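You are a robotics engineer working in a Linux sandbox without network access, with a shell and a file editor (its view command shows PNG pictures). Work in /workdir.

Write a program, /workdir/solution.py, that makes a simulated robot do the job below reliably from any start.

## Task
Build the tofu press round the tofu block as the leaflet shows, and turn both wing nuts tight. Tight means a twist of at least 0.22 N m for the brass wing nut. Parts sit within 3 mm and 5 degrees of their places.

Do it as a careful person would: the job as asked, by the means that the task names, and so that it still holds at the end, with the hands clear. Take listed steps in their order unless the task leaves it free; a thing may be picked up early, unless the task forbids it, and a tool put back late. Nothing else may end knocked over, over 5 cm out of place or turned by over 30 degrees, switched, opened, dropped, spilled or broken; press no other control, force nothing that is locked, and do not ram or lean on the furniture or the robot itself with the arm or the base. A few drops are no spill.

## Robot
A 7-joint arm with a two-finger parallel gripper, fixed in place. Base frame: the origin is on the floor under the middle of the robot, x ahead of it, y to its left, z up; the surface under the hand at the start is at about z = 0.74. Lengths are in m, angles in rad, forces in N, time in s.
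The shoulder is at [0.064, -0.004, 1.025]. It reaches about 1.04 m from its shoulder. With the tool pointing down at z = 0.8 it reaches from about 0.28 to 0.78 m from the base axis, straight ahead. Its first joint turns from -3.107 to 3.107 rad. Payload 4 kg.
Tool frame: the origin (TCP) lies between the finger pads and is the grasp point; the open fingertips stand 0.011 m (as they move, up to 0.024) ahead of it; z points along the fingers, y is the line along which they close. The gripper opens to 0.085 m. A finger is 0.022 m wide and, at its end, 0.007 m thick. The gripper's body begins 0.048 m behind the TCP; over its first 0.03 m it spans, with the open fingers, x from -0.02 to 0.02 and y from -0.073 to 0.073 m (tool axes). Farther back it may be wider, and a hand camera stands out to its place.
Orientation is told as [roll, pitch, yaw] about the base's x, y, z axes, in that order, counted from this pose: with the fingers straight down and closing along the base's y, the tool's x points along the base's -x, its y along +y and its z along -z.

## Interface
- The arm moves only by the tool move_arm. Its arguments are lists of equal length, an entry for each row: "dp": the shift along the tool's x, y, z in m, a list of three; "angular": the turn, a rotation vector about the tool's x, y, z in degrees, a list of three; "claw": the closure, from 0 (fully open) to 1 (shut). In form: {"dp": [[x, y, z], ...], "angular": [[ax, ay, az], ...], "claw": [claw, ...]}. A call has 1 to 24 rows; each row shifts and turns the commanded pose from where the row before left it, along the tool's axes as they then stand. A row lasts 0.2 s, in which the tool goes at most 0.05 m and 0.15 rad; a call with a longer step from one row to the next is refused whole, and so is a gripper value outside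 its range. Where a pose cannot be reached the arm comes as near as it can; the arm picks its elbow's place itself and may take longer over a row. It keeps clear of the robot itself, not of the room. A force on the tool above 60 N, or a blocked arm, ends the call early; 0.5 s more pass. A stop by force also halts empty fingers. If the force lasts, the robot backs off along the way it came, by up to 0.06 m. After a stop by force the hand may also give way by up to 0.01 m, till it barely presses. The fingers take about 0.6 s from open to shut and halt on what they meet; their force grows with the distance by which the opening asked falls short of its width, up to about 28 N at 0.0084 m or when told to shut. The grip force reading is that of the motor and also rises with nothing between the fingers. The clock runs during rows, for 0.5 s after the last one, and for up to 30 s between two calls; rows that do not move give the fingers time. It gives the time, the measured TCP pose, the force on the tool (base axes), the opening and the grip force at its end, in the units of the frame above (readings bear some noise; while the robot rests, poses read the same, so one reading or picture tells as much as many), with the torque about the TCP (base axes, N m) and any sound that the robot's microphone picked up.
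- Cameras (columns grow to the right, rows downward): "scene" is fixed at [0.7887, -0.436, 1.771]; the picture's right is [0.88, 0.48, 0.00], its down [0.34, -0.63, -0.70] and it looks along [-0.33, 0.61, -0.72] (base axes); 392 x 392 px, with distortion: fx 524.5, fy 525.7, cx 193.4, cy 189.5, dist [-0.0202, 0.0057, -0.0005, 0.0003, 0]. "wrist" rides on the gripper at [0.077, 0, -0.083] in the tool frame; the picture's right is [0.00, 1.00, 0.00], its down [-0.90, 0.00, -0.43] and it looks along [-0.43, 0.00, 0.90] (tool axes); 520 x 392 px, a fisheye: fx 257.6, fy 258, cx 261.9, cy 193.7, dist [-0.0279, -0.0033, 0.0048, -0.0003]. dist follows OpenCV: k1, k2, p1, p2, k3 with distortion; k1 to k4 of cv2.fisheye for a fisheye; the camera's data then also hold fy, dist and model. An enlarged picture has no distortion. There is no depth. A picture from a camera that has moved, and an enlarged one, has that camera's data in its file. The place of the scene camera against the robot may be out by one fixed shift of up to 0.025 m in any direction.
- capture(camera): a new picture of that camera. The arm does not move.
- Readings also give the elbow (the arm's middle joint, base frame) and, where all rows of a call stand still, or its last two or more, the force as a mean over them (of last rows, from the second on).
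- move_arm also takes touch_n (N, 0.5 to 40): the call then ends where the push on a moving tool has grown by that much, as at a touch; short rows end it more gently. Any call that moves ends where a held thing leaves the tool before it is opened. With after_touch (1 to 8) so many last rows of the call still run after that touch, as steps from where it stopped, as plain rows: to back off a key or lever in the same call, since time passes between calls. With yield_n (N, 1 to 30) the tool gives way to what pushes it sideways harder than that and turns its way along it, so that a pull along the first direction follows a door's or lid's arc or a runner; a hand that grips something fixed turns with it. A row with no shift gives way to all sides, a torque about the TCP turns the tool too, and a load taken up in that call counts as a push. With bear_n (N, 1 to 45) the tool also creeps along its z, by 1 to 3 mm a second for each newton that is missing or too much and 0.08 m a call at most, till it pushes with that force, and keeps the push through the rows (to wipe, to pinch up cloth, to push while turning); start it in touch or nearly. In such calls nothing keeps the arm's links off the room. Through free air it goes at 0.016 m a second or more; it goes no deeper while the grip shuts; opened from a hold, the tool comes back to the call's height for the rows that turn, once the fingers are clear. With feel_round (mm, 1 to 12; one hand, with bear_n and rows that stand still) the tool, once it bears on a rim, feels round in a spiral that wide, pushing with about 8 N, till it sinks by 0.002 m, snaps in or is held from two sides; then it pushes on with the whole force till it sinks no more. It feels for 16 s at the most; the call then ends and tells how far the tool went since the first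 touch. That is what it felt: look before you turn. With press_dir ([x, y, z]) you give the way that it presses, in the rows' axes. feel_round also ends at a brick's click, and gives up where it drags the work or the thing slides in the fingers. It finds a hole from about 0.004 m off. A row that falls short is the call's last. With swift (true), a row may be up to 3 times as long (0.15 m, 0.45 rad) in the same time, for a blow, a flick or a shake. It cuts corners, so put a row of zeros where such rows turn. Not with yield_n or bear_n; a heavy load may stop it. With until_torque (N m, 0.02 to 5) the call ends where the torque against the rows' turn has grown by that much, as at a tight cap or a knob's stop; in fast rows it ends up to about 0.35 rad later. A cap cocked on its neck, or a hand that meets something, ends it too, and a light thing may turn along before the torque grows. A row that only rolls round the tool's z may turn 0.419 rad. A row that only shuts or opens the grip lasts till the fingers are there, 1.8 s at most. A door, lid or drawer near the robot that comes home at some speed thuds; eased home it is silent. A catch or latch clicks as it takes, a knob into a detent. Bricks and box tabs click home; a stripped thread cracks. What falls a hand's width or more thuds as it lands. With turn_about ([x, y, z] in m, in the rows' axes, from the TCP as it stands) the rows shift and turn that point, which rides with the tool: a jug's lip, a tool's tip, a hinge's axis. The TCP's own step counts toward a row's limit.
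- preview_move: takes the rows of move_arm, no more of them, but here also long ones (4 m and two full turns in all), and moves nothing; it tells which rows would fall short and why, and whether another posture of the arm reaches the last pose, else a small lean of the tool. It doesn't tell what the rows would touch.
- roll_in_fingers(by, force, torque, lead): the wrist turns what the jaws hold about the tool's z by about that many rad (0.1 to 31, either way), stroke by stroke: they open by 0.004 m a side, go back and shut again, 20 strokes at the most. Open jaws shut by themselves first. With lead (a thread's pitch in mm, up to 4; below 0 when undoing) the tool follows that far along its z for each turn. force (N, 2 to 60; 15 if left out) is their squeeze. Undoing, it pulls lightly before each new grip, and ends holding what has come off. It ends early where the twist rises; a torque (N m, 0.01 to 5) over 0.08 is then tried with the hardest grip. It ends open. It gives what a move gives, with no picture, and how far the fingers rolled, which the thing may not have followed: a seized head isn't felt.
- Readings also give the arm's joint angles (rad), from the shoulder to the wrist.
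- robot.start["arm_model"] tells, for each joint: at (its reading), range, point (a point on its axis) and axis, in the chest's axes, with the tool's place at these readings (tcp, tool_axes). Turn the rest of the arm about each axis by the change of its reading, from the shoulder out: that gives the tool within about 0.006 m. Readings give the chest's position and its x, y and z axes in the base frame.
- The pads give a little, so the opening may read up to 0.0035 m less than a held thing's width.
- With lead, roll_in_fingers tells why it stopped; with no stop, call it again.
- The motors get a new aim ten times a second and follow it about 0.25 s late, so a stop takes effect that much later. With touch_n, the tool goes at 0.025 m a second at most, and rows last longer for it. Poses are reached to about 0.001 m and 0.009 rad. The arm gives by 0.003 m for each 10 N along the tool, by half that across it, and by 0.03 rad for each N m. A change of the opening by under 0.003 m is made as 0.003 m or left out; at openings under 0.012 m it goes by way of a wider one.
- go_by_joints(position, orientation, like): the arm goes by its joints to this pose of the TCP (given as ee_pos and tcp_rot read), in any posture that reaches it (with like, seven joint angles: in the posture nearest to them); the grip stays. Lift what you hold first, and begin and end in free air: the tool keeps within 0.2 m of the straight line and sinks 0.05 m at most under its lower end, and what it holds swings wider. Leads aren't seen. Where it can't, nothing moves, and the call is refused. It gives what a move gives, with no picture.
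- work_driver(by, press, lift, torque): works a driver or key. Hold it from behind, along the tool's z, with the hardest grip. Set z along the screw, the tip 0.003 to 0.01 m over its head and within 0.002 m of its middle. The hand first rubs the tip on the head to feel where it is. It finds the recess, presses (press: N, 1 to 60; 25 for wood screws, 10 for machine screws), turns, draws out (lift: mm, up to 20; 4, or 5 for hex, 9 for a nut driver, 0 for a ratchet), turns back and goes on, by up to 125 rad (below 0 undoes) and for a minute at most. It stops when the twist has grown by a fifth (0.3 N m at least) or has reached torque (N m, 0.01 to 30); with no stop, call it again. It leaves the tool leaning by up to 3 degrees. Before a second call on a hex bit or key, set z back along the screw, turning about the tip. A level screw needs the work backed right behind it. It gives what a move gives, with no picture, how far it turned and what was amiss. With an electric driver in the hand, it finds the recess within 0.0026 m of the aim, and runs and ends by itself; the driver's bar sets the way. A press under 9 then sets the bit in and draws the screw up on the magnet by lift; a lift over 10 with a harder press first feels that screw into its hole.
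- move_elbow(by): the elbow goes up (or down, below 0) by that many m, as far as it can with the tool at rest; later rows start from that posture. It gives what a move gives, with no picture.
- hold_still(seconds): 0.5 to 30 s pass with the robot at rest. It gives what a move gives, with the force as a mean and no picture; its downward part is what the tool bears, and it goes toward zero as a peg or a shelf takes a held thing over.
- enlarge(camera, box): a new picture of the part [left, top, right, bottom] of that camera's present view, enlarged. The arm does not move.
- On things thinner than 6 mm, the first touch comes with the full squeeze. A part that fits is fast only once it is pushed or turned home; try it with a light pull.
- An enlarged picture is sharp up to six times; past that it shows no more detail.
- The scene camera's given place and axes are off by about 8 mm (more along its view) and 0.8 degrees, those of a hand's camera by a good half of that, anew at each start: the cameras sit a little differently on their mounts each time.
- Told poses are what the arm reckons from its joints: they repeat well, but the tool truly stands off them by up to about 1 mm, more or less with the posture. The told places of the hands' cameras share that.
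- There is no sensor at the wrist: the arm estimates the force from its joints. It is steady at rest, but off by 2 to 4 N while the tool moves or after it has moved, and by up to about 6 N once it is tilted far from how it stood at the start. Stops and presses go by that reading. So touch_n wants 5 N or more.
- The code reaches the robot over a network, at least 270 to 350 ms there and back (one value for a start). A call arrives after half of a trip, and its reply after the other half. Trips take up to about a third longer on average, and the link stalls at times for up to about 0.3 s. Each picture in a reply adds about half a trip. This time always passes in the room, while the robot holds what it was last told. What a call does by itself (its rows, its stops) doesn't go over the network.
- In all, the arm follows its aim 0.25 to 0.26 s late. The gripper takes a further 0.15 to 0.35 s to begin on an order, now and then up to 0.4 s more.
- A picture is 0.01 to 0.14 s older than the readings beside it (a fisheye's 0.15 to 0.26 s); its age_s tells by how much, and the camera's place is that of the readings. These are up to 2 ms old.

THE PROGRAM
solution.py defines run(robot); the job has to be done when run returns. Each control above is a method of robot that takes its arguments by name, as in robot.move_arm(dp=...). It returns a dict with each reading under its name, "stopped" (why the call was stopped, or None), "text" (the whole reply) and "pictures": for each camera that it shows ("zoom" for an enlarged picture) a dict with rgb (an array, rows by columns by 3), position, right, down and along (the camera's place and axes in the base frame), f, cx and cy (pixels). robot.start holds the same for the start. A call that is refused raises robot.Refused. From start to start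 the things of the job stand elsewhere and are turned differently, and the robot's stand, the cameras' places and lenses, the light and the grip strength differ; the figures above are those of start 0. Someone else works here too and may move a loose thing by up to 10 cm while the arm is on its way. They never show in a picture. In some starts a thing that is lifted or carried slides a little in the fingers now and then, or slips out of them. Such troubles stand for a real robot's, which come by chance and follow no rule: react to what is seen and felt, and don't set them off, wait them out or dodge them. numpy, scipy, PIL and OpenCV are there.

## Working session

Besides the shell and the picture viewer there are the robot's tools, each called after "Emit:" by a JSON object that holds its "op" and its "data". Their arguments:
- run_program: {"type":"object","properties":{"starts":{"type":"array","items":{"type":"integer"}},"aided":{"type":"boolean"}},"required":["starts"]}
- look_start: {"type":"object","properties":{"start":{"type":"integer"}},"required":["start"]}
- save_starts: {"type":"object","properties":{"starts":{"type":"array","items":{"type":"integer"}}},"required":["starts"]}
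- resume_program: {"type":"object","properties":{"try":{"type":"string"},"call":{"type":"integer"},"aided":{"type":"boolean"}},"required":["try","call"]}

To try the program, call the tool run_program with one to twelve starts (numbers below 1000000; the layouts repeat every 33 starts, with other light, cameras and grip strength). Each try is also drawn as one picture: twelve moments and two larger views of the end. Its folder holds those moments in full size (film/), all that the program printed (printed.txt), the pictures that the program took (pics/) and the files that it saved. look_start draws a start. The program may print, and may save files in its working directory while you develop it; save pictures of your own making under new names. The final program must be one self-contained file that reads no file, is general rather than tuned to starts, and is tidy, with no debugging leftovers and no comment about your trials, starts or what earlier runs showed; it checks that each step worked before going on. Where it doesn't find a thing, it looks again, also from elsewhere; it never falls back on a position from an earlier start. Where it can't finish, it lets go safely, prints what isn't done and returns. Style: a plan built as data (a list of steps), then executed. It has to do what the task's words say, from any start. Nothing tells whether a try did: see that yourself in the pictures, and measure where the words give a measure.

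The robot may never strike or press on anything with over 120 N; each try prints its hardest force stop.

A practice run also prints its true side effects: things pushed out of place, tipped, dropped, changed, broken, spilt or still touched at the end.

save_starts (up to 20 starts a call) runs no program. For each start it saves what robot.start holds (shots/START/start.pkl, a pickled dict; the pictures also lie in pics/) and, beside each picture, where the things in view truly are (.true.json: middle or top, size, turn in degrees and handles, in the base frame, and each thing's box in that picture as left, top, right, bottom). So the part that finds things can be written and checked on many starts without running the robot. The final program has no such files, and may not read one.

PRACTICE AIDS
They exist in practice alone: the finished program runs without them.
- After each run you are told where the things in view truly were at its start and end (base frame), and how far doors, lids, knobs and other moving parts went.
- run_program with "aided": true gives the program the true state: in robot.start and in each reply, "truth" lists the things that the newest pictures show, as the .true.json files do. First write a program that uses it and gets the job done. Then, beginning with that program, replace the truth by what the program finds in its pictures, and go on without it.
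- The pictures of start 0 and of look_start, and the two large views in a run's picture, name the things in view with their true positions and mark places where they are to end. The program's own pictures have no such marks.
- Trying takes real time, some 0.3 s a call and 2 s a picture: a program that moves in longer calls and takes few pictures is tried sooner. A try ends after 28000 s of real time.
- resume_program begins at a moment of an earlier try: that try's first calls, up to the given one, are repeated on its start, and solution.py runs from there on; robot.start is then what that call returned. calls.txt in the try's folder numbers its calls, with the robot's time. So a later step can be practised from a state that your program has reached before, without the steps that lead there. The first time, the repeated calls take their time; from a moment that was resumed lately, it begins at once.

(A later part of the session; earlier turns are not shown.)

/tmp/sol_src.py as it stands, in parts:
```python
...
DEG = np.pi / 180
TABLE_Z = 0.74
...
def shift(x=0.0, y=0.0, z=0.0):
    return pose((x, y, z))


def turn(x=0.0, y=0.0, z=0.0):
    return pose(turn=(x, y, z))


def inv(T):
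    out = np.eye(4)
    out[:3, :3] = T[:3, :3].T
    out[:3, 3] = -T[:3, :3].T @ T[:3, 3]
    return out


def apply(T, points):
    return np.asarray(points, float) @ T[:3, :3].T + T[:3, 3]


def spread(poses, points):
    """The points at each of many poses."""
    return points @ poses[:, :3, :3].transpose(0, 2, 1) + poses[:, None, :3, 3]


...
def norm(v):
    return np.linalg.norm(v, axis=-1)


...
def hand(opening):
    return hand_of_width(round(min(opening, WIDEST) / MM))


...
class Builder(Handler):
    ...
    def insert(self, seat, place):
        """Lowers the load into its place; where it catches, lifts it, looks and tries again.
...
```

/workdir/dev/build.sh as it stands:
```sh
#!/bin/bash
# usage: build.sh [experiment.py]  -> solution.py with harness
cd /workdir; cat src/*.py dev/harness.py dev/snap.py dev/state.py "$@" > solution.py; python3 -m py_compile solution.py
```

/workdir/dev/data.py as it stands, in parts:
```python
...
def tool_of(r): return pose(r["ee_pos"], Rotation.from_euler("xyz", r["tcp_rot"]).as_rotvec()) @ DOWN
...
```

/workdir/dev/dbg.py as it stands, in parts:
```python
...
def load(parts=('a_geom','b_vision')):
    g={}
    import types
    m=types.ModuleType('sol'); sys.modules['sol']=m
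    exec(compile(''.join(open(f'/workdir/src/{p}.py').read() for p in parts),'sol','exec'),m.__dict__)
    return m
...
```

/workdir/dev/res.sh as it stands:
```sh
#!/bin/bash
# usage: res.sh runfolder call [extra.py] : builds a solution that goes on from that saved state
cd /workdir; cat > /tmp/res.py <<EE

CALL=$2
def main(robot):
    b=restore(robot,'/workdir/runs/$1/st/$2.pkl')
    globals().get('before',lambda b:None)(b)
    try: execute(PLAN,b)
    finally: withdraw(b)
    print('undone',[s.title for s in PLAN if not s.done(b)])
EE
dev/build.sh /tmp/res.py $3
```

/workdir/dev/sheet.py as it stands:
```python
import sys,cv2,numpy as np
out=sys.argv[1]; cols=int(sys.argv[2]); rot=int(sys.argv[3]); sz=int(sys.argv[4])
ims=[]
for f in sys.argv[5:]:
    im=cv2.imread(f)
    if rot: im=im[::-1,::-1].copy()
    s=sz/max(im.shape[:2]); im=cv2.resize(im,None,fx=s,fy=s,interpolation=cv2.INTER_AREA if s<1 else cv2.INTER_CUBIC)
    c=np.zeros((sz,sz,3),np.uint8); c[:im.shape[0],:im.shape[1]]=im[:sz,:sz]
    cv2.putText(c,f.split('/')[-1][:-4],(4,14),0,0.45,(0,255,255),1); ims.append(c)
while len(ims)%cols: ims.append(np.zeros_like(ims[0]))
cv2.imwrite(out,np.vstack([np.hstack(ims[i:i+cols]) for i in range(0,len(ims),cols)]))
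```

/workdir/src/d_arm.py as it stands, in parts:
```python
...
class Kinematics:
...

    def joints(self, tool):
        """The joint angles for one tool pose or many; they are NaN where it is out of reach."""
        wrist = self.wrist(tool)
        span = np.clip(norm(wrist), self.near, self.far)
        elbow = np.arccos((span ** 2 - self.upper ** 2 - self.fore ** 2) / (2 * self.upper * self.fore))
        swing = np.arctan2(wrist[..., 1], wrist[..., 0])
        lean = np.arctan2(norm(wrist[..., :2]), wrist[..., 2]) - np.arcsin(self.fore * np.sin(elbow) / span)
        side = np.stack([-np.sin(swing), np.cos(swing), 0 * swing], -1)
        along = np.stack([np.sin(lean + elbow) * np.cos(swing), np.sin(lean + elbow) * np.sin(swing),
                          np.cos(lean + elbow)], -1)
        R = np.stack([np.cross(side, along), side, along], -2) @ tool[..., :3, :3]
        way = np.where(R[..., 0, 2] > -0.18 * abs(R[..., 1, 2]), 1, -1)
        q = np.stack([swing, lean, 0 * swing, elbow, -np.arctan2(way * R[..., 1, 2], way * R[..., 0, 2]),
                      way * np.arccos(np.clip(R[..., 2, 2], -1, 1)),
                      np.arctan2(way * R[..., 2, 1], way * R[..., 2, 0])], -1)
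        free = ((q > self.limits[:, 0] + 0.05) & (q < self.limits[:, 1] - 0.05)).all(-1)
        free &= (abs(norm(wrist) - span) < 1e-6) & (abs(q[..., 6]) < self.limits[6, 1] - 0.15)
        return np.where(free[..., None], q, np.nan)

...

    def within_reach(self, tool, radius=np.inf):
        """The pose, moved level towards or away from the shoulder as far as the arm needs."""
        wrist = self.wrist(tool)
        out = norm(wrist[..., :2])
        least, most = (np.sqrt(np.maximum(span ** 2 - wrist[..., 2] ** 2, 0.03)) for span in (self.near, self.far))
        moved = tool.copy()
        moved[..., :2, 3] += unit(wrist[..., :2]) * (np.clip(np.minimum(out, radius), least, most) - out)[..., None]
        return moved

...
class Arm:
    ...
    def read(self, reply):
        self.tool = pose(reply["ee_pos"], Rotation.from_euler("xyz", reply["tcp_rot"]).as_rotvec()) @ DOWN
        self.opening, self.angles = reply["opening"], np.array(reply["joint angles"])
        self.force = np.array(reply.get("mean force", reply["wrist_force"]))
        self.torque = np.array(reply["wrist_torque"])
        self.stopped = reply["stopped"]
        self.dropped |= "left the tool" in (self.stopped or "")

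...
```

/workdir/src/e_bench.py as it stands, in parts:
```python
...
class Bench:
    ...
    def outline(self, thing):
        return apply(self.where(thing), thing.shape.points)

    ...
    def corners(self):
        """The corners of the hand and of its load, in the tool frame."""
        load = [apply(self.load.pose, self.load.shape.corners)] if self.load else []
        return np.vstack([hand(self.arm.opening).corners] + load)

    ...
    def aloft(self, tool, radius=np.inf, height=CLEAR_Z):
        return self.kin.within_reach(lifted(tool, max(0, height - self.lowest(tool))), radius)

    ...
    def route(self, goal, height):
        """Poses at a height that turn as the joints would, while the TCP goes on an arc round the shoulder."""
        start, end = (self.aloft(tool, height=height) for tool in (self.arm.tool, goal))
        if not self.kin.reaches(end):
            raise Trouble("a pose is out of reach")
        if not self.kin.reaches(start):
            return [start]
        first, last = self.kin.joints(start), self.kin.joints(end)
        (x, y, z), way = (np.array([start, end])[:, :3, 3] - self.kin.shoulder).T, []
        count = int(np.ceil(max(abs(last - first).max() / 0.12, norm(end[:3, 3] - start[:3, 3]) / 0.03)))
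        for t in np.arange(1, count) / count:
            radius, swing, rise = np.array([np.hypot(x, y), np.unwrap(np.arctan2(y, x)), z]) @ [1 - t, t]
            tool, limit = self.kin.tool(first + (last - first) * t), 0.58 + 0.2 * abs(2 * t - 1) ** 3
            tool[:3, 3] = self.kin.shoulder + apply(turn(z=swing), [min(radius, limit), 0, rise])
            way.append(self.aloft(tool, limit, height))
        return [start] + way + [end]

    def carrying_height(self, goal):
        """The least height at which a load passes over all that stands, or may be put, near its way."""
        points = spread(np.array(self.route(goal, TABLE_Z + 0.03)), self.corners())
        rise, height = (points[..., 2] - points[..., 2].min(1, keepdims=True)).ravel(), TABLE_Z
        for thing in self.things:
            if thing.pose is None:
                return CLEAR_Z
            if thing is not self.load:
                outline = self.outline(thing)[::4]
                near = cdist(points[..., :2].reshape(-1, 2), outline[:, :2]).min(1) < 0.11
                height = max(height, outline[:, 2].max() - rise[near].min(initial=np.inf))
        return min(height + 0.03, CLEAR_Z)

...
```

```bash
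cd /workdir && python3 - <<'E'
def sub(path, old, new, count=1):
    s=open(path).read()
    assert s.count(old)>=1, (path, old[:60])
    open(path,'w').write(s.replace(old,new,count))
p='src/d_arm.py'
sub(p,'''    def joints(self, tool):
        """The joint angles for one tool pose or many; they are NaN where it is out of reach."""
        wrist = self.wrist(tool)
        span = np.clip(norm(wrist), self.near, self.far)
        elbow = np.arccos((span ** 2 - self.upper ** 2 - self.fore ** 2) / (2 * self.upper * self.fore))
        swing = np.arctan2(wrist[..., 1], wrist[..., 0])
        lean = np.arctan2(norm(wrist[..., :2]), wrist[..., 2]) - np.arcsin(self.fore * np.sin(elbow) / span)
''','''    def bends(self, wrist):
        """The shoulder's swing and lean and the elbow's angle that bring the wrist nearest to a place."""
        span = np.clip(norm(wrist), self.near, self.far)
        elbow = np.arccos((span ** 2 - self.upper ** 2 - self.fore ** 2) / (2 * self.upper * self.fore))
        lean = np.arctan2(norm(wrist[..., :2]), wrist[..., 2]) - np.arcsin(self.fore * np.sin(elbow) / span)
        return np.arctan2(wrist[..., 1], wrist[..., 0]), lean, elbow

    def joints(self, tool):
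        """The joint angles for one tool pose or many; they are NaN where it is out of reach."""
        wrist = self.wrist(tool)
        swing, lean, elbow = self.bends(wrist)
''')
sub(p,"free &= (abs(norm(wrist) - span) < 1e-6) &","free &= (abs(norm(wrist) - self.span(elbow)) < 1e-6) &")
sub(p,'''    def within_reach(''','''    def tool_at(self, q, place):
        """The tool's pose at a place, with the wrist's joints as they are in q."""
        q = q.copy()
        for _ in range(10):
            tool = self.tool(q)
            tool[:3, 3] = place
            q[[0, 1, 3]] = (q[[0, 1, 3]] + self.bends(self.wrist(tool))) / 2
        return tool

    def within_reach(''')
p='src/e_bench.py'
sub(p,'''            tool, limit = self.kin.tool(first + (last - first) * t), 0.58 + 0.2 * abs(2 * t - 1) ** 3
            tool[:3, 3] = self.kin.shoulder + apply(turn(z=swing), [min(radius, limit), 0, rise])
            way.append(self.aloft(tool, limit, height))
''','''            limit = 0.58 + 0.2 * abs(2 * t - 1) ** 3
            place = self.kin.shoulder + apply(turn(z=swing), [min(radius, limit), 0, rise])
            way.append(self.aloft(self.kin.tool_at(first + (last - first) * t, place), limit, height))
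''')
sub(p,'''                near = cdist(points[..., :2].reshape(-1, 2), outline[:, :2]).min(1) < 0.11
''','''                berth = 0.11 if thing.kind.grips and not thing.seat else 0.04
                near = cdist(points[..., :2].reshape(-1, 2), outline[:, :2]).min(1) < berth
''')
sub(p,'''        points = spread(np.array(self.route(goal, TABLE_Z + 0.03)), self.corners())''','''        solid = np.vstack([self.corners(), hand(self.width).points[::12], apply(self.load.pose, self.load.shape.points[::4])])
        points = spread(np.array(self.route(goal, TABLE_Z + 0.03)), solid)''')
E
python3 dev/t25.py | sed 's/np.float64//g' | grep " h "
```

```text
     h 155 10 min inside 0.019 nan 0 max dq [0.04 0.02 0.   0.02 0.   0.01 0.11]
     h 126 23 min inside -0.002 nan 0 max dq [0.07 0.02 0.   0.06 0.12 0.01 0.1 ]
     h 155 9 min inside 0.019 nan 0 max dq [0.05 0.03 0.   0.04 0.   0.01 0.12]
     h 155 23 min inside -0.117 nan 0 max dq [0.06 0.08 0.   0.17 0.08 0.09 0.13]
     h 30 16 min inside -0.01 nan 0 max dq [0.06 0.08 0.   0.1  0.1  0.12 0.06]
     h 155 23 min inside -0.117 nan 0 max dq [0.06 0.08 0.   0.17 0.08 0.09 0.13]
     h 30 14 min inside -0.013 nan 0 max dq [0.01 0.12 0.   0.27 0.   0.09 0.12]
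     h 30 21 min inside 0.009 nan 0 max dq [0.09 0.09 0.   0.08 1.31 0.14 1.21]
     h 43 14 min inside -0.013 nan 0 max dq [0.   0.12 0.   0.28 0.   0.09 0.12]
     h 43 17 min inside 0.147 nan 0 max dq [0.04 0.07 0.   0.1  0.24 0.12 0.33]
     h 45 14 min inside -0.013 nan 0 max dq [0.   0.12 0.   0.28 0.   0.09 0.12]
     h 43 17 min inside 0.151 nan 0 max dq [0.04 0.07 0.   0.1  0.18 0.12 0.28]
```

```bash
cd /workdir && dev/res.sh 032_start6 558 && sed -n 556,560p runs/032_start6/calls.txt
```

```text
556 1183.0 s move_arm
557 1183.4 s capture
558 1183.9 s enlarge
559 1191.2 s move_arm
560 1195.7 s move_arm
```

Emit:
{"op": "resume_program", "data": {"try": "032_start6", "call": 558, "aided": true}}

```text
start 6: the program ran to its end; ended at 2008 s after 360 calls; force stops 0; side effects: none; picture: runs/033_start6/film.png
truly, at the start (base frame, m): steel press bed middle [0.473, 0.082, 0.805], turned -84.0 degrees; slatted drain board middle [0.639, 0.156, 0.747], turned 147.0 degrees; firm tofu block middle [0.408, -0.16, 0.765], turned -117.0 degrees; long side board middle [0.562, 0.329, 0.78], turned -99.0 degrees; long side board middle [0.612, 0.321, 0.78], turned -99.0 degrees; short end board middle [0.464, 0.345, 0.776], turned -99.0 degrees; short end board middle [0.513, 0.337, 0.776], turned -99.0 degrees; press lid middle [0.49, -0.417, 0.755], turned -92.0 degrees; dark cross bar middle [0.666, -0.321, 0.747], turned 146.0 degrees; brass wing nut middle [0.332, 0.092, 0.749], turned 101.0 degrees; brass wing nut middle [0.318, 0.329, 0.749], turned -97.0 degrees; blue tofu dish middle [0.408, -0.16, 0.745], turned -114.0 degrees
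truly, at the end (base frame, m): steel press bed middle [0.473, 0.081, 0.805], turned -85.0 degrees; firm tofu block middle [0.474, 0.08, 0.792], turned -85.0 degrees; long side board middle [0.509, 0.084, 0.788], turned -85.0 degrees; long side board middle [0.437, 0.078, 0.788], turned -85.0 degrees; short end board middle [0.478, 0.027, 0.792], turned -174.0 degrees; short end board middle [0.468, 0.135, 0.792], turned -174.0 degrees; press lid middle [0.474, 0.08, 0.828], turned 95.0 degrees; dark cross bar middle [0.474, 0.08, 0.851], turned -85.0 degrees; brass wing nut middle [0.465, 0.169, 0.87], turned 98.0 degrees; brass wing nut middle [0.482, -0.006, 0.87], turned 70.0 degrees; board rack middle [0.538, 0.333, 0.749], turned -99.0 degrees; blue tofu dish middle [0.408, -0.16, 0.745], turned -114.0 degrees
undone []
```

```bash
cd /workdir && grep -v -E "cand|sighting|confirm|review" runs/033_start6/note.txt | cut -c1-230; cat runs/033_start6/printed.txt
```

```text
STEP fitting the first wing nut 2
 move wing nut False 11.16 9.0 [329.46, 325.88, 748.57, 65.48, -74.83, -74.77] [350.0, 320.0, 740.0, 0.0, 0.0, 180.0] [-0.0, 15.41, 26.1, 100.84, -100.84, 41.77]
  measure #1 wing nut 0.95 [-0.93, 0.03, 0.6, 0.05, -0.04, -0.01]
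  grip wing nut 46.0 None [-1.55, -1.45, 2.0]
  measure #2 wing nut 0.78 [0.31, -0.61, 0.74, 0.63, 0.09, -0.9]
  measure #3 wing nut 0.85 [0.05, -0.51, 0.16, -1.12, 0.01, 0.15]
  measure #4 wing nut 0.85 [0.02, -0.18, -0.18, -0.54, 0.01, 0.05]
  measure #5 wing nut 0.78 [-0.22, -0.23, -0.02, -0.05, -0.01, 0.71]
 move wing nut True 0.07 9.0 [350.19, 320.84, 739.98, -0.01, 0.08, -179.29] [481.11, -6.45, 863.19, -0.04, 0.02, 95.51] [-0.0, -0.0, 23.54, -127.28, 127.28, 0.0]
  measure #6 wing nut 0.99 [-0.22, 0.02, -0.06, -0.03, 0.0, 0.59]
  grip wing nut 45.6 None [-0.77, -0.96, 0.5]
  measure #7 wing nut 0.94 [0.31, -1.03, -0.19, -0.26, 0.0, -0.02]
  measure #8 wing nut 0.97 [0.08, -0.13, -2.04, 0.02, -0.03, 0.03]
  bed #9 [0.38, -0.53, 0.38, -0.01, 0.04, 0.13] [0.85, 0.67] [0.03, -0.18, 0.06, -0.27, 0.02, -0.05] [1.0, 0.15]
  bed #10 [-0.29, -0.33, -0.03, 0.01, 0.01, -0.07] [0.85, 0.76] [0.0, 0.46, -0.33, 0.27, -0.01, 0.03] [1.0, 0.13]
  at entry [0.13, -0.38, 11.55, -0.04, -0.12, -0.16] 0.7
  lower stopped stopped in row 4: the force on the tool changed by as much as was asked; the commanded pose now lies on the row's line, as far along as the tool got [-2.5, -1.4, 0.5] [0.63, 0.23, -6.35, 0.12, 0.04, 0.16]
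  bed #11 [0.2, 0.02, -0.08, -0.0, -0.0, 0.01] [0.88, 0.76] [0.02, 0.05, -0.05, -0.2, -0.01, 0.03] [1.0, 0.13]
  down 6.35 [0.01, -0.52, 7.07, -0.24, -0.13, -0.14] [-2.5, -1.4, 0.5]
  bed #12 [-0.11, 0.03, -0.01, -0.0, 0.0, -0.02] [0.88, 0.79] [-0.01, 0.05, -0.03, 0.02, 0.0, 0.02] [1.0, 0.13]
  at entry [0.05, 0.0, 12.26, -0.22, -0.13, -0.1] 0.7
  lower stopped stopped in row 4: the force on the tool changed by as much as was asked; the commanded pose now lies on the row's line, as far along as the tool got [-0.1, -0.6, 0.9] [0.43, -0.07, -6.36, 0.13, 0.21, 0.1]
  bed #13 [-0.11, -0.21, 0.02, 0.0, -0.0, 0.04] [0.86, 0.76] [0.02, -0.03, 0.04, -0.08, -0.0, 0.02] [1.0, 0.13]
  down 6.36 [0.01, -0.66, 7.08, -0.29, -0.13, -0.12] [-0.1, -0.6, 0.9]
  bed #14 [0.17, 0.26, 0.06, 0.0, 0.0, -0.02] [0.87, 0.79] [0.01, -0.58, 0.51, -0.33, 0.02, -0.04] [1.0, 0.13]
  at entry [0.08, -0.35, 11.82, 0.12, 0.12, -0.14] 0.7
  lower stopped stopped in row 3: the force on the tool changed by as much as was asked; the commanded pose now lies on the row's line, as far along as the tool got [-0.1, -1.6, 2.5] [0.39, -0.0, -6.83, -0.12, -0.12, 0.14]
  bed #15 [-0.21, -0.05, -0.04, -0.0, -0.0, 0.04] [0.84, 0.78] [-0.03, 0.55, -0.39, 0.08, -0.01, 0.03] [1.0, 0.13]
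  down 6.82 [-0.27, 0.11, 7.17, 0.2, 0.11, -0.15] [-0.1, -1.6, 2.5]
  bed #16 [0.11, -0.06, -0.09, -0.0, -0.0, -0.04] [0.85, 0.79] [0.01, -0.04, -0.0, -0.04, -0.0, 0.02] [1.0, 0.13]
  at entry [0.26, -0.06, 12.27, -0.18, -0.3, 0.36] 0.7
  bed #17 [0.22, -0.28, 0.01, -0.0, -0.0, -0.07] [0.87, 0.76] [-0.02, -0.65, 0.09, -0.39, 0.02, -0.01] [1.0, 0.13]
  down 0.0 [1.14, -1.89, 1.94, -0.58, -0.16, -0.03] [0.14, 0.78, 3.51]
  seated cross bar 0.06 [0.88, 0.92, 0.92, 0.92] [1.33, 0.88, 103.56, -0.57, -2.23, 179.73]
  seated lid 0.19 [0.75, 0.85, 0.61, 0.82] [1.1, 0.28, 74.11, -0.09, -3.2, 179.95]
  seated long board 0.12 [0.8, 0.81, 0.82, 0.8] [0.8, -36.45, 14.1, 0.4, -0.14, -179.96]
  seated long board 0.16 [0.83, 0.83, 0.83, 0.84] [0.47, 35.36, 12.96, -0.55, -0.53, -0.01]
  seated short board 0.14 [0.92, 0.92, 0.92, 0.92] [-53.26, -0.12, 21.93, 0.01, 0.02, 90.17]
  seated short board 0.12 [0.89, 0.86, 0.87, 0.86] [54.46, -0.55, 21.87, -0.0, 0.02, -89.81]
  seated wing nut 0.06 [0.74, 0.78, 0.77, 0.76] [87.81, -0.35, 124.77, 3.47, 1.84, 179.92]
STEP tightening the first wing nut 96
  nut #19 0.64 [-0.04, -0.34, -1.57, 0.0, 0.0, -1.19] 123.19
  stroke 9.91 False [0.73, -1.16]
  stroke -15.01 False [-0.6, -1.92]
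  stroke -14.72 False [-0.85, -2.08]
  stroke -15.01 False [-0.97, -2.17]
  stroke -14.83 False [-1.0, -2.19]
  stroke -14.89 False [-1.04, -2.22]
  stroke -14.89 False [-1.08, -2.24]
  stroke -15.12 False [-1.12, -2.27]
  stroke -15.12 False [-1.15, -2.3]
  stroke -15.01 False [-1.19, -2.32]
  stroke -15.01 False [-1.21, -2.35]
  stroke -14.49 False [-1.25, -2.37]
  felt [0.04, 0.61, 0.83] 23.2
  stroke -15.24 True [-1.62, -0.47]
  nut #20 0.64 [-0.1, -0.16, -1.81, 0.0, 0.0, 8.17] 116.08
STEP fitting the second wing nut 173
 move wing nut False 17.56 9.0 [318.99, 88.61, 749.74, 62.92, 78.41, 78.39] [350.0, 248.0, 749.0, 0.0, 127.28, 127.28] [-0.0, 13.94, 18.65, 69.28, -69.28, 69.28]
  measure #21 wing nut 0.92 [0.42, -0.07, 1.35, 0.04, -1.67, -0.01]
  grip wing nut 46.0 None [-0.44, 0.53, 1.18]
  measure #22 wing nut 0.96 [0.32, -0.31, 0.61, 1.11, -0.11, -0.06]
  measure #23 wing nut 0.97 [0.12, -0.01, 0.02, 0.37, -0.17, -0.13]
  measure #24 wing nut 0.98 [0.04, 0.02, 0.04, -0.15, -0.13, -0.11]
  measure #25 wing nut 0.81 [2.29, -0.29, -1.27, 1.11, -0.87, -12.27]
 move wing nut False 10.4 9.0 [348.12, 246.79, 748.71, -12.02, 121.58, 119.23] [350.0, 260.0, 740.0, 0.0, 0.0, 90.0] [-0.0, 15.41, 26.1, 100.84, -100.84, 41.77]
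  measure #26 wing nut 0.83 [-0.62, -0.24, -0.11, 0.41, 0.99, -2.33]
  grip wing nut 46.0 None [-0.67, 1.25, 2.43]
  measure #27 wing nut 0.81 [0.21, -1.39, 0.36, -1.93, 0.57, -14.6]
  measure #28 wing nut 0.75 [-0.07, -0.13, 0.57, -1.14, -0.01, -0.01]
  measure #29 wing nut 0.75 [0.11, -0.38, -2.12, 0.46, 0.42, 0.03]
  measure #30 wing nut 0.87 [-1.46, 1.42, -0.01, -0.01, -0.02, -13.56]
 move wing nut True 0.08 9.0 [349.76, 258.53, 739.99, 0.01, -0.02, 76.44] [464.27, 168.56, 863.17, 0.02, 0.12, 125.44] [-0.0, -0.0, 23.54, -127.28, 127.28, 0.0]
  measure #31 wing nut 0.97 [0.14, -0.64, -0.04, -0.07, 0.01, -1.11]
  grip wing nut 45.6 None [-0.35, -0.35, 1.2]
  measure #32 wing nut 0.9 [0.27, -0.43, -0.24, -0.16, 0.01, -0.04]
  measure #33 wing nut 0.95 [0.07, -0.08, 0.29, 0.29, 0.01, 0.02]
  bed #34 [-0.02, 0.75, 0.31, 0.07, 0.07, 0.02] [0.48, 0.42] [0.1, 0.48, -0.59, 0.07, 0.07, -0.04] [1.0, 0.13]
  bed #35 [0.19, -0.21, 0.02, -0.01, 0.01, 0.09] [0.65, 0.56] [0.05, 0.07, -0.18, -0.27, 0.04, -0.04] [1.0, 0.13]
  at entry [-0.6, 0.01, 11.42, -0.26, -0.1, -0.16] 0.7
  bed #36 [-0.34, -0.04, 0.0, 0.0, -0.0, -0.03] [0.64, 0.58] [0.06, -0.52, 0.11, -0.51, 0.0, -0.02] [1.0, 0.13]
  down 0.0 [0.85, -1.28, 0.93, -0.65, -0.1, -0.15] [0.34, 0.04, 0.49]
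  seated cross bar 0.07 [0.9, 0.91, 0.93, 0.92] [1.37, 0.94, 102.69, -0.6, -1.44, 179.83]
  seated lid 0.19 [0.91, 0.79, 0.56, 0.9] [1.13, 0.3, 73.24, 0.06, -0.0, -179.95]
  seated long board 0.12 [0.89, 0.87, 0.86, 0.87] [0.64, -36.4, 13.74, 0.16, -0.08, -179.91]
  seated long board 0.16 [0.77, 0.84, 0.68, 0.78] [0.42, 35.69, 11.9, -0.28, -0.36, -0.01]
  seated short board 0.14 [0.92, 0.93, 0.93, 0.93] [-53.0, -0.19, 21.03, -0.26, -0.05, 90.24]
  seated short board 0.12 [0.87, 0.89, 0.89, 0.89] [54.39, -0.6, 21.26, -0.22, 0.12, -89.83]
  seated wing nut 0.06 [0.72, 0.73, 0.73, 0.73] [-88.34, 0.12, 123.23, -0.27, -0.6, -150.82]
  seated wing nut 0.07 [0.71, 0.78, 0.75, 0.79] [88.34, 0.22, 116.57, -0.83, -0.57, 153.78]
STEP tightening the second wing nut 259
  nut #38 0.89 [0.0, -0.11, 1.69, 0.0, 0.0, -0.19] 124.92
  stroke 3.28 False [0.98, -1.0]
  stroke -15.16 False [-0.86, -2.08]
  stroke -14.82 False [-0.9, -2.1]
  stroke -14.93 False [-0.93, -2.13]
  stroke -14.93 False [-0.98, -2.16]
  stroke -14.93 False [-1.01, -2.19]
  stroke -15.16 False [-1.05, -2.22]
  stroke -15.05 False [-1.08, -2.24]
  stroke -14.76 False [-1.11, -2.27]
  stroke -14.88 False [-1.15, -2.29]
  stroke -14.53 False [-1.2, -2.32]
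  stroke -14.76 False [-1.23, -2.34]
  felt [-0.02, 0.56, 0.77, 0.84] 23.2
  stroke -15.05 True [-1.64, -0.36]
  nut #39 0.82 [-0.14, -0.29, -1.28, 0.0, -0.0, 8.95] 116.68
STEP checking the finished press 335
  seated cross bar 0.07 [0.89, 0.91, 0.91, 0.91] [0.95, 1.06, 103.38, -0.28, -1.61, 179.77]
  seated long board 0.16 [0.74, 0.76, 0.75, 0.79] [0.5, -35.61, 14.66, 0.78, 0.89, -179.95]
  seated long board 0.13 [0.75, 0.81, 0.81, 0.81] [0.67, 34.82, 13.52, -0.97, 0.03, -0.1]
  seated short board 0.14 [0.86, 0.85, 0.85, 0.86] [-53.43, -0.09, 21.85, -0.07, 0.04, 89.79]
  seated short board 0.13 [0.79, 0.78, 0.78, 0.78] [54.17, -0.35, 21.87, 0.1, 0.07, -90.14]
  seated wing nut 0.07 [0.76, 0.73, 0.74, 0.74] [-88.4, 0.62, 116.53, -0.0, -0.01, -176.13]
  seated wing nut 0.07 [0.75, 0.76, 0.76, 0.77] [88.16, 0.4, 116.83, -1.22, -1.4, 154.03]
undone []
```

View /workdir/runs/033_start6/film.png

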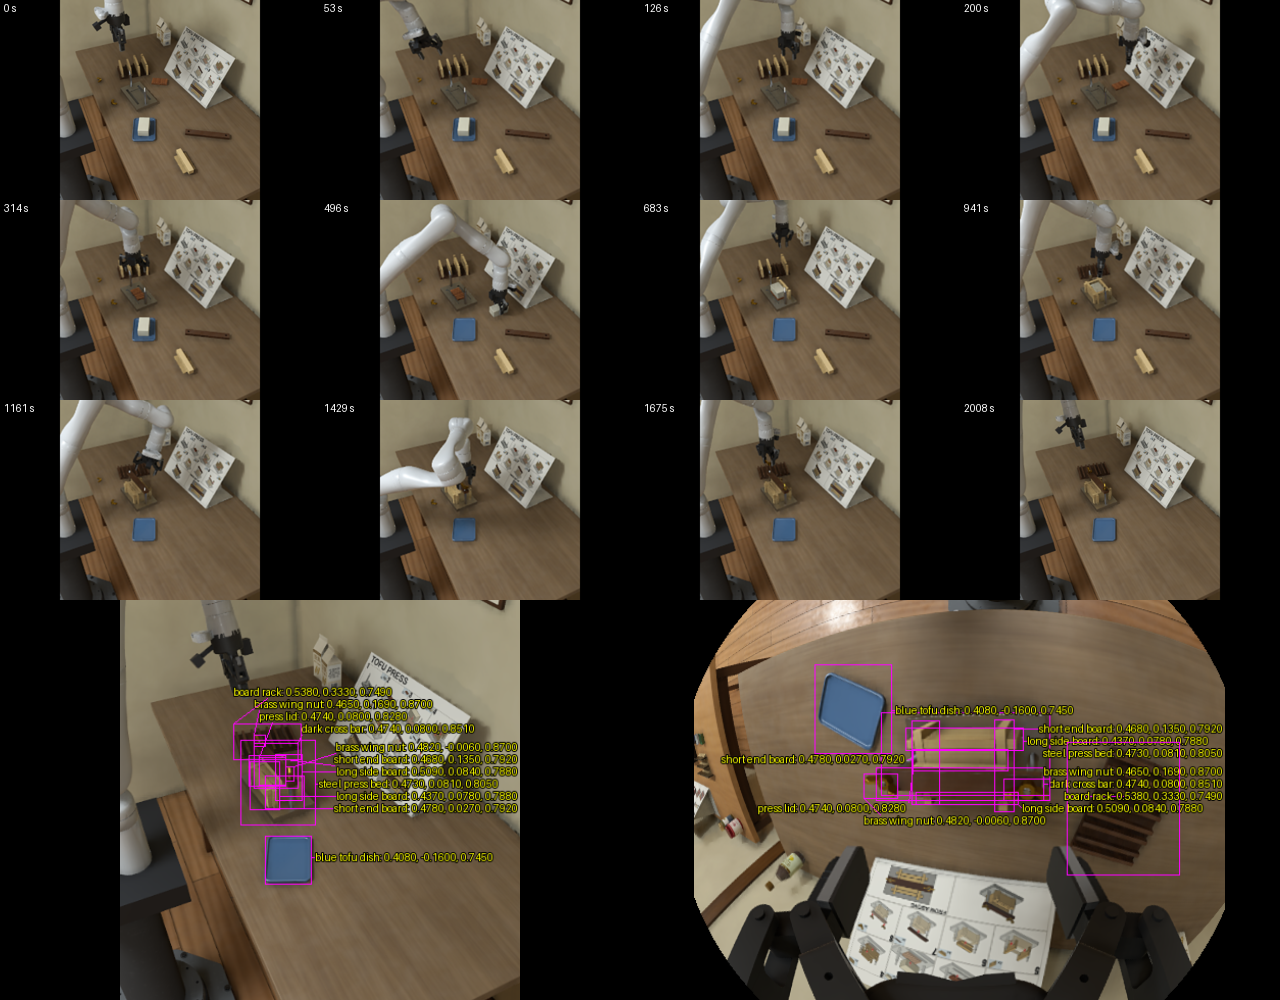

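```bash
cd /workdir && python3 - <<'E'
import sys; sys.path.insert(0,'dev')
from data import *
log=pickle.load(open('runs/033_start6/log.pkl','rb'))
last=None
for i,(n,k,r) in enumerate(log):
    if isinstance(r,str): continue
    if 'ee_pos' in r: tool=tool_of(r); st=r['stopped']
    if r.get('truth') and (35<i<100 or 215<i<262):
        bed=[t for t in r['truth'] if 'bed' in t['name']]; nuts=[t for t in r['truth'] if 'nut' in t['name'] and t['centre'][2]>.86]
        if bed and nuts:
            B=shift(*bed[0]['centre'][:2],.74)@turn(z=bed[0]['yaw']*DEG)
            row=[(apply(inv(B),t['centre'])*1e3).round(1).tolist() for t in nuts]
            if row!=last: print(i,n,row,bed[0]['centre'],bed[0]['yaw'],'tool',(apply(inv(B),tool[:3,3])*1e3).round(2),st and st[:20])
            last=row
print(nuts)
E
```

```text
36 move_arm [[89.2, -2.3, 180.0]] [0.473, 0.082, 0.805] -84.0 tool [ 89.12  -2.53 193.8 ] None
42 move_arm [[90.1, -3.4, 147.0]] [0.473, 0.082, 0.805] -84.0 tool [ 90.26  -3.15 161.6 ] None
45 move_arm [[89.2, -2.3, 147.0]] [0.473, 0.082, 0.805] -84.0 tool [ 89.32  -2.55 161.5 ] None
46 move_arm [[89.2, -2.3, 143.0]] [0.473, 0.082, 0.805] -84.0 tool [ 89.65  -2.28 157.  ] stopped in row 4: th
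49 move_arm [[89.2, -2.3, 148.0]] [0.473, 0.082, 0.805] -84.0 tool [ 89.51  -2.67 162.1 ] None
54 move_arm [[89.2, -2.3, 143.0]] [0.473, 0.082, 0.805] -84.0 tool [ 89.45  -2.26 157.  ] stopped in row 4: th
57 move_arm [[89.2, -2.3, 148.0]] [0.473, 0.082, 0.805] -84.0 tool [ 89.51  -2.67 162.  ] None
58 move_arm [[90.1, -3.4, 148.0]] [0.473, 0.082, 0.805] -84.0 tool [ 89.9   -3.72 162.  ] None
61 move_arm [[90.1, -3.4, 147.0]] [0.473, 0.082, 0.805] -84.0 tool [ 89.51  -3.68 161.3 ] None
62 move_arm [[90.1, -3.4, 143.0]] [0.473, 0.082, 0.805] -84.0 tool [ 89.62  -3.59 157.  ] stopped in row 3: th
65 move_arm [[90.1, -3.4, 148.0]] [0.473, 0.082, 0.805] -84.0 tool [ 89.62  -3.59 162.1 ] None
66 move_arm [[89.3, -1.3, 148.0]] [0.473, 0.082, 0.805] -84.0 tool [ 89.31  -1.74 162.  ] None
70 move_arm [[87.5, 1.4, 137.0]] [0.473, 0.081, 0.805] -85.0 tool [ 87.61   0.87 151.6 ] None
216 move_arm [[87.5, 1.4, 130.0]] [0.473, 0.081, 0.805] -85.0 tool [-190.5  -122.46   88.6 ] None
227 move_arm [[-86.5, -2.5, 183.0], [87.5, 1.4, 130.0]] [0.473, 0.081, 0.805] -85.0 tool [-87.18  -1.71 194.2 ] None
228 move_arm [[-87.5, -1.4, 182.0], [87.5, 1.4, 130.0]] [0.473, 0.081, 0.805] -85.0 tool [-87.55  -1.37 194.2 ] None
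229 enlarge [[-87.5, -1.4, 183.0], [87.5, 1.4, 130.0]] [0.473, 0.081, 0.805] -85.0 tool [-87.55  -1.37 194.2 ] None
231 move_arm [[-86.4, -0.5, 148.0], [87.5, 1.4, 130.0]] [0.473, 0.081, 0.805] -85.0 tool [-86.65  -0.25 159.5 ] None
234 move_arm [[-88.4, -0.3, 137.0], [87.5, 1.4, 130.0]] [0.473, 0.081, 0.805] -85.0 tool [-88.65  -0.17 149.1 ] None
[{'name': 'brass wing nut', 'centre': [0.465, 0.169, 0.877], 'size': [0.046, 0.018, 0.024], 'yaw': 125.0, 'tilt': 0, 'foot_top_z': [0.865, 0.889]}, {'name': 'brass wing nut', 'centre': [0.482, -0.006, 0.87], 'size': [0.046, 0.018, 0.024], 'yaw': 70.0, 'tilt': 0, 'foot_top_z': [0.858, 0.882]}]
```

```bash
cd /workdir && ls runs/033_start6/ov | tr '\n' ' ' | cut -c1-600; python3 dev/sheet.py /tmp/s.png 3 0 588 runs/033_start6/ov/010_*.jpg runs/033_start6/ov/011_*.jpg runs/033_start6/ov/017_*.jpg runs/033_start6/ov/019_0.jpg runs/033_start6/ov/020_0.jpg runs/033_start6/ov/008_0.jpg
```

```text
001_0.jpg 002_0.jpg 003_0.jpg 004_0.jpg 005_0.jpg 006_0.jpg 007_0.jpg 008_0.jpg 009_0.jpg 009_1.jpg 010_0.jpg 010_1.jpg 011_0.jpg 011_1.jpg 012_0.jpg 012_1.jpg 013_0.jpg 013_1.jpg 014_0.jpg 014_1.jpg 015_0.jpg 015_1.jpg 016_0.jpg 016_1.jpg 017_0.jpg 017_1.jpg 018_0.jpg 018_1.jpg 018_2.jpg 018_3.jpg 019_0.jpg 020_0.jpg 021_0.jpg 022_0.jpg 023_0.jpg 024_0.jpg 025_0.jpg 026_0.jpg 027_0.jpg 028_0.jpg 029_0.jpg 030_0.jpg 031_0.jpg 032_0.jpg 033_0.jpg 034_0.jpg 035_0.jpg 036_0.jpg 037_0.jpg 037_1.jpg 037_2.jpg 037_3.jpg 038_0.jpg 039_0.jpg 040_0.jpg 040_1.jpg 040_2.jpg 040_3.jpg 040_4.jpg 
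```

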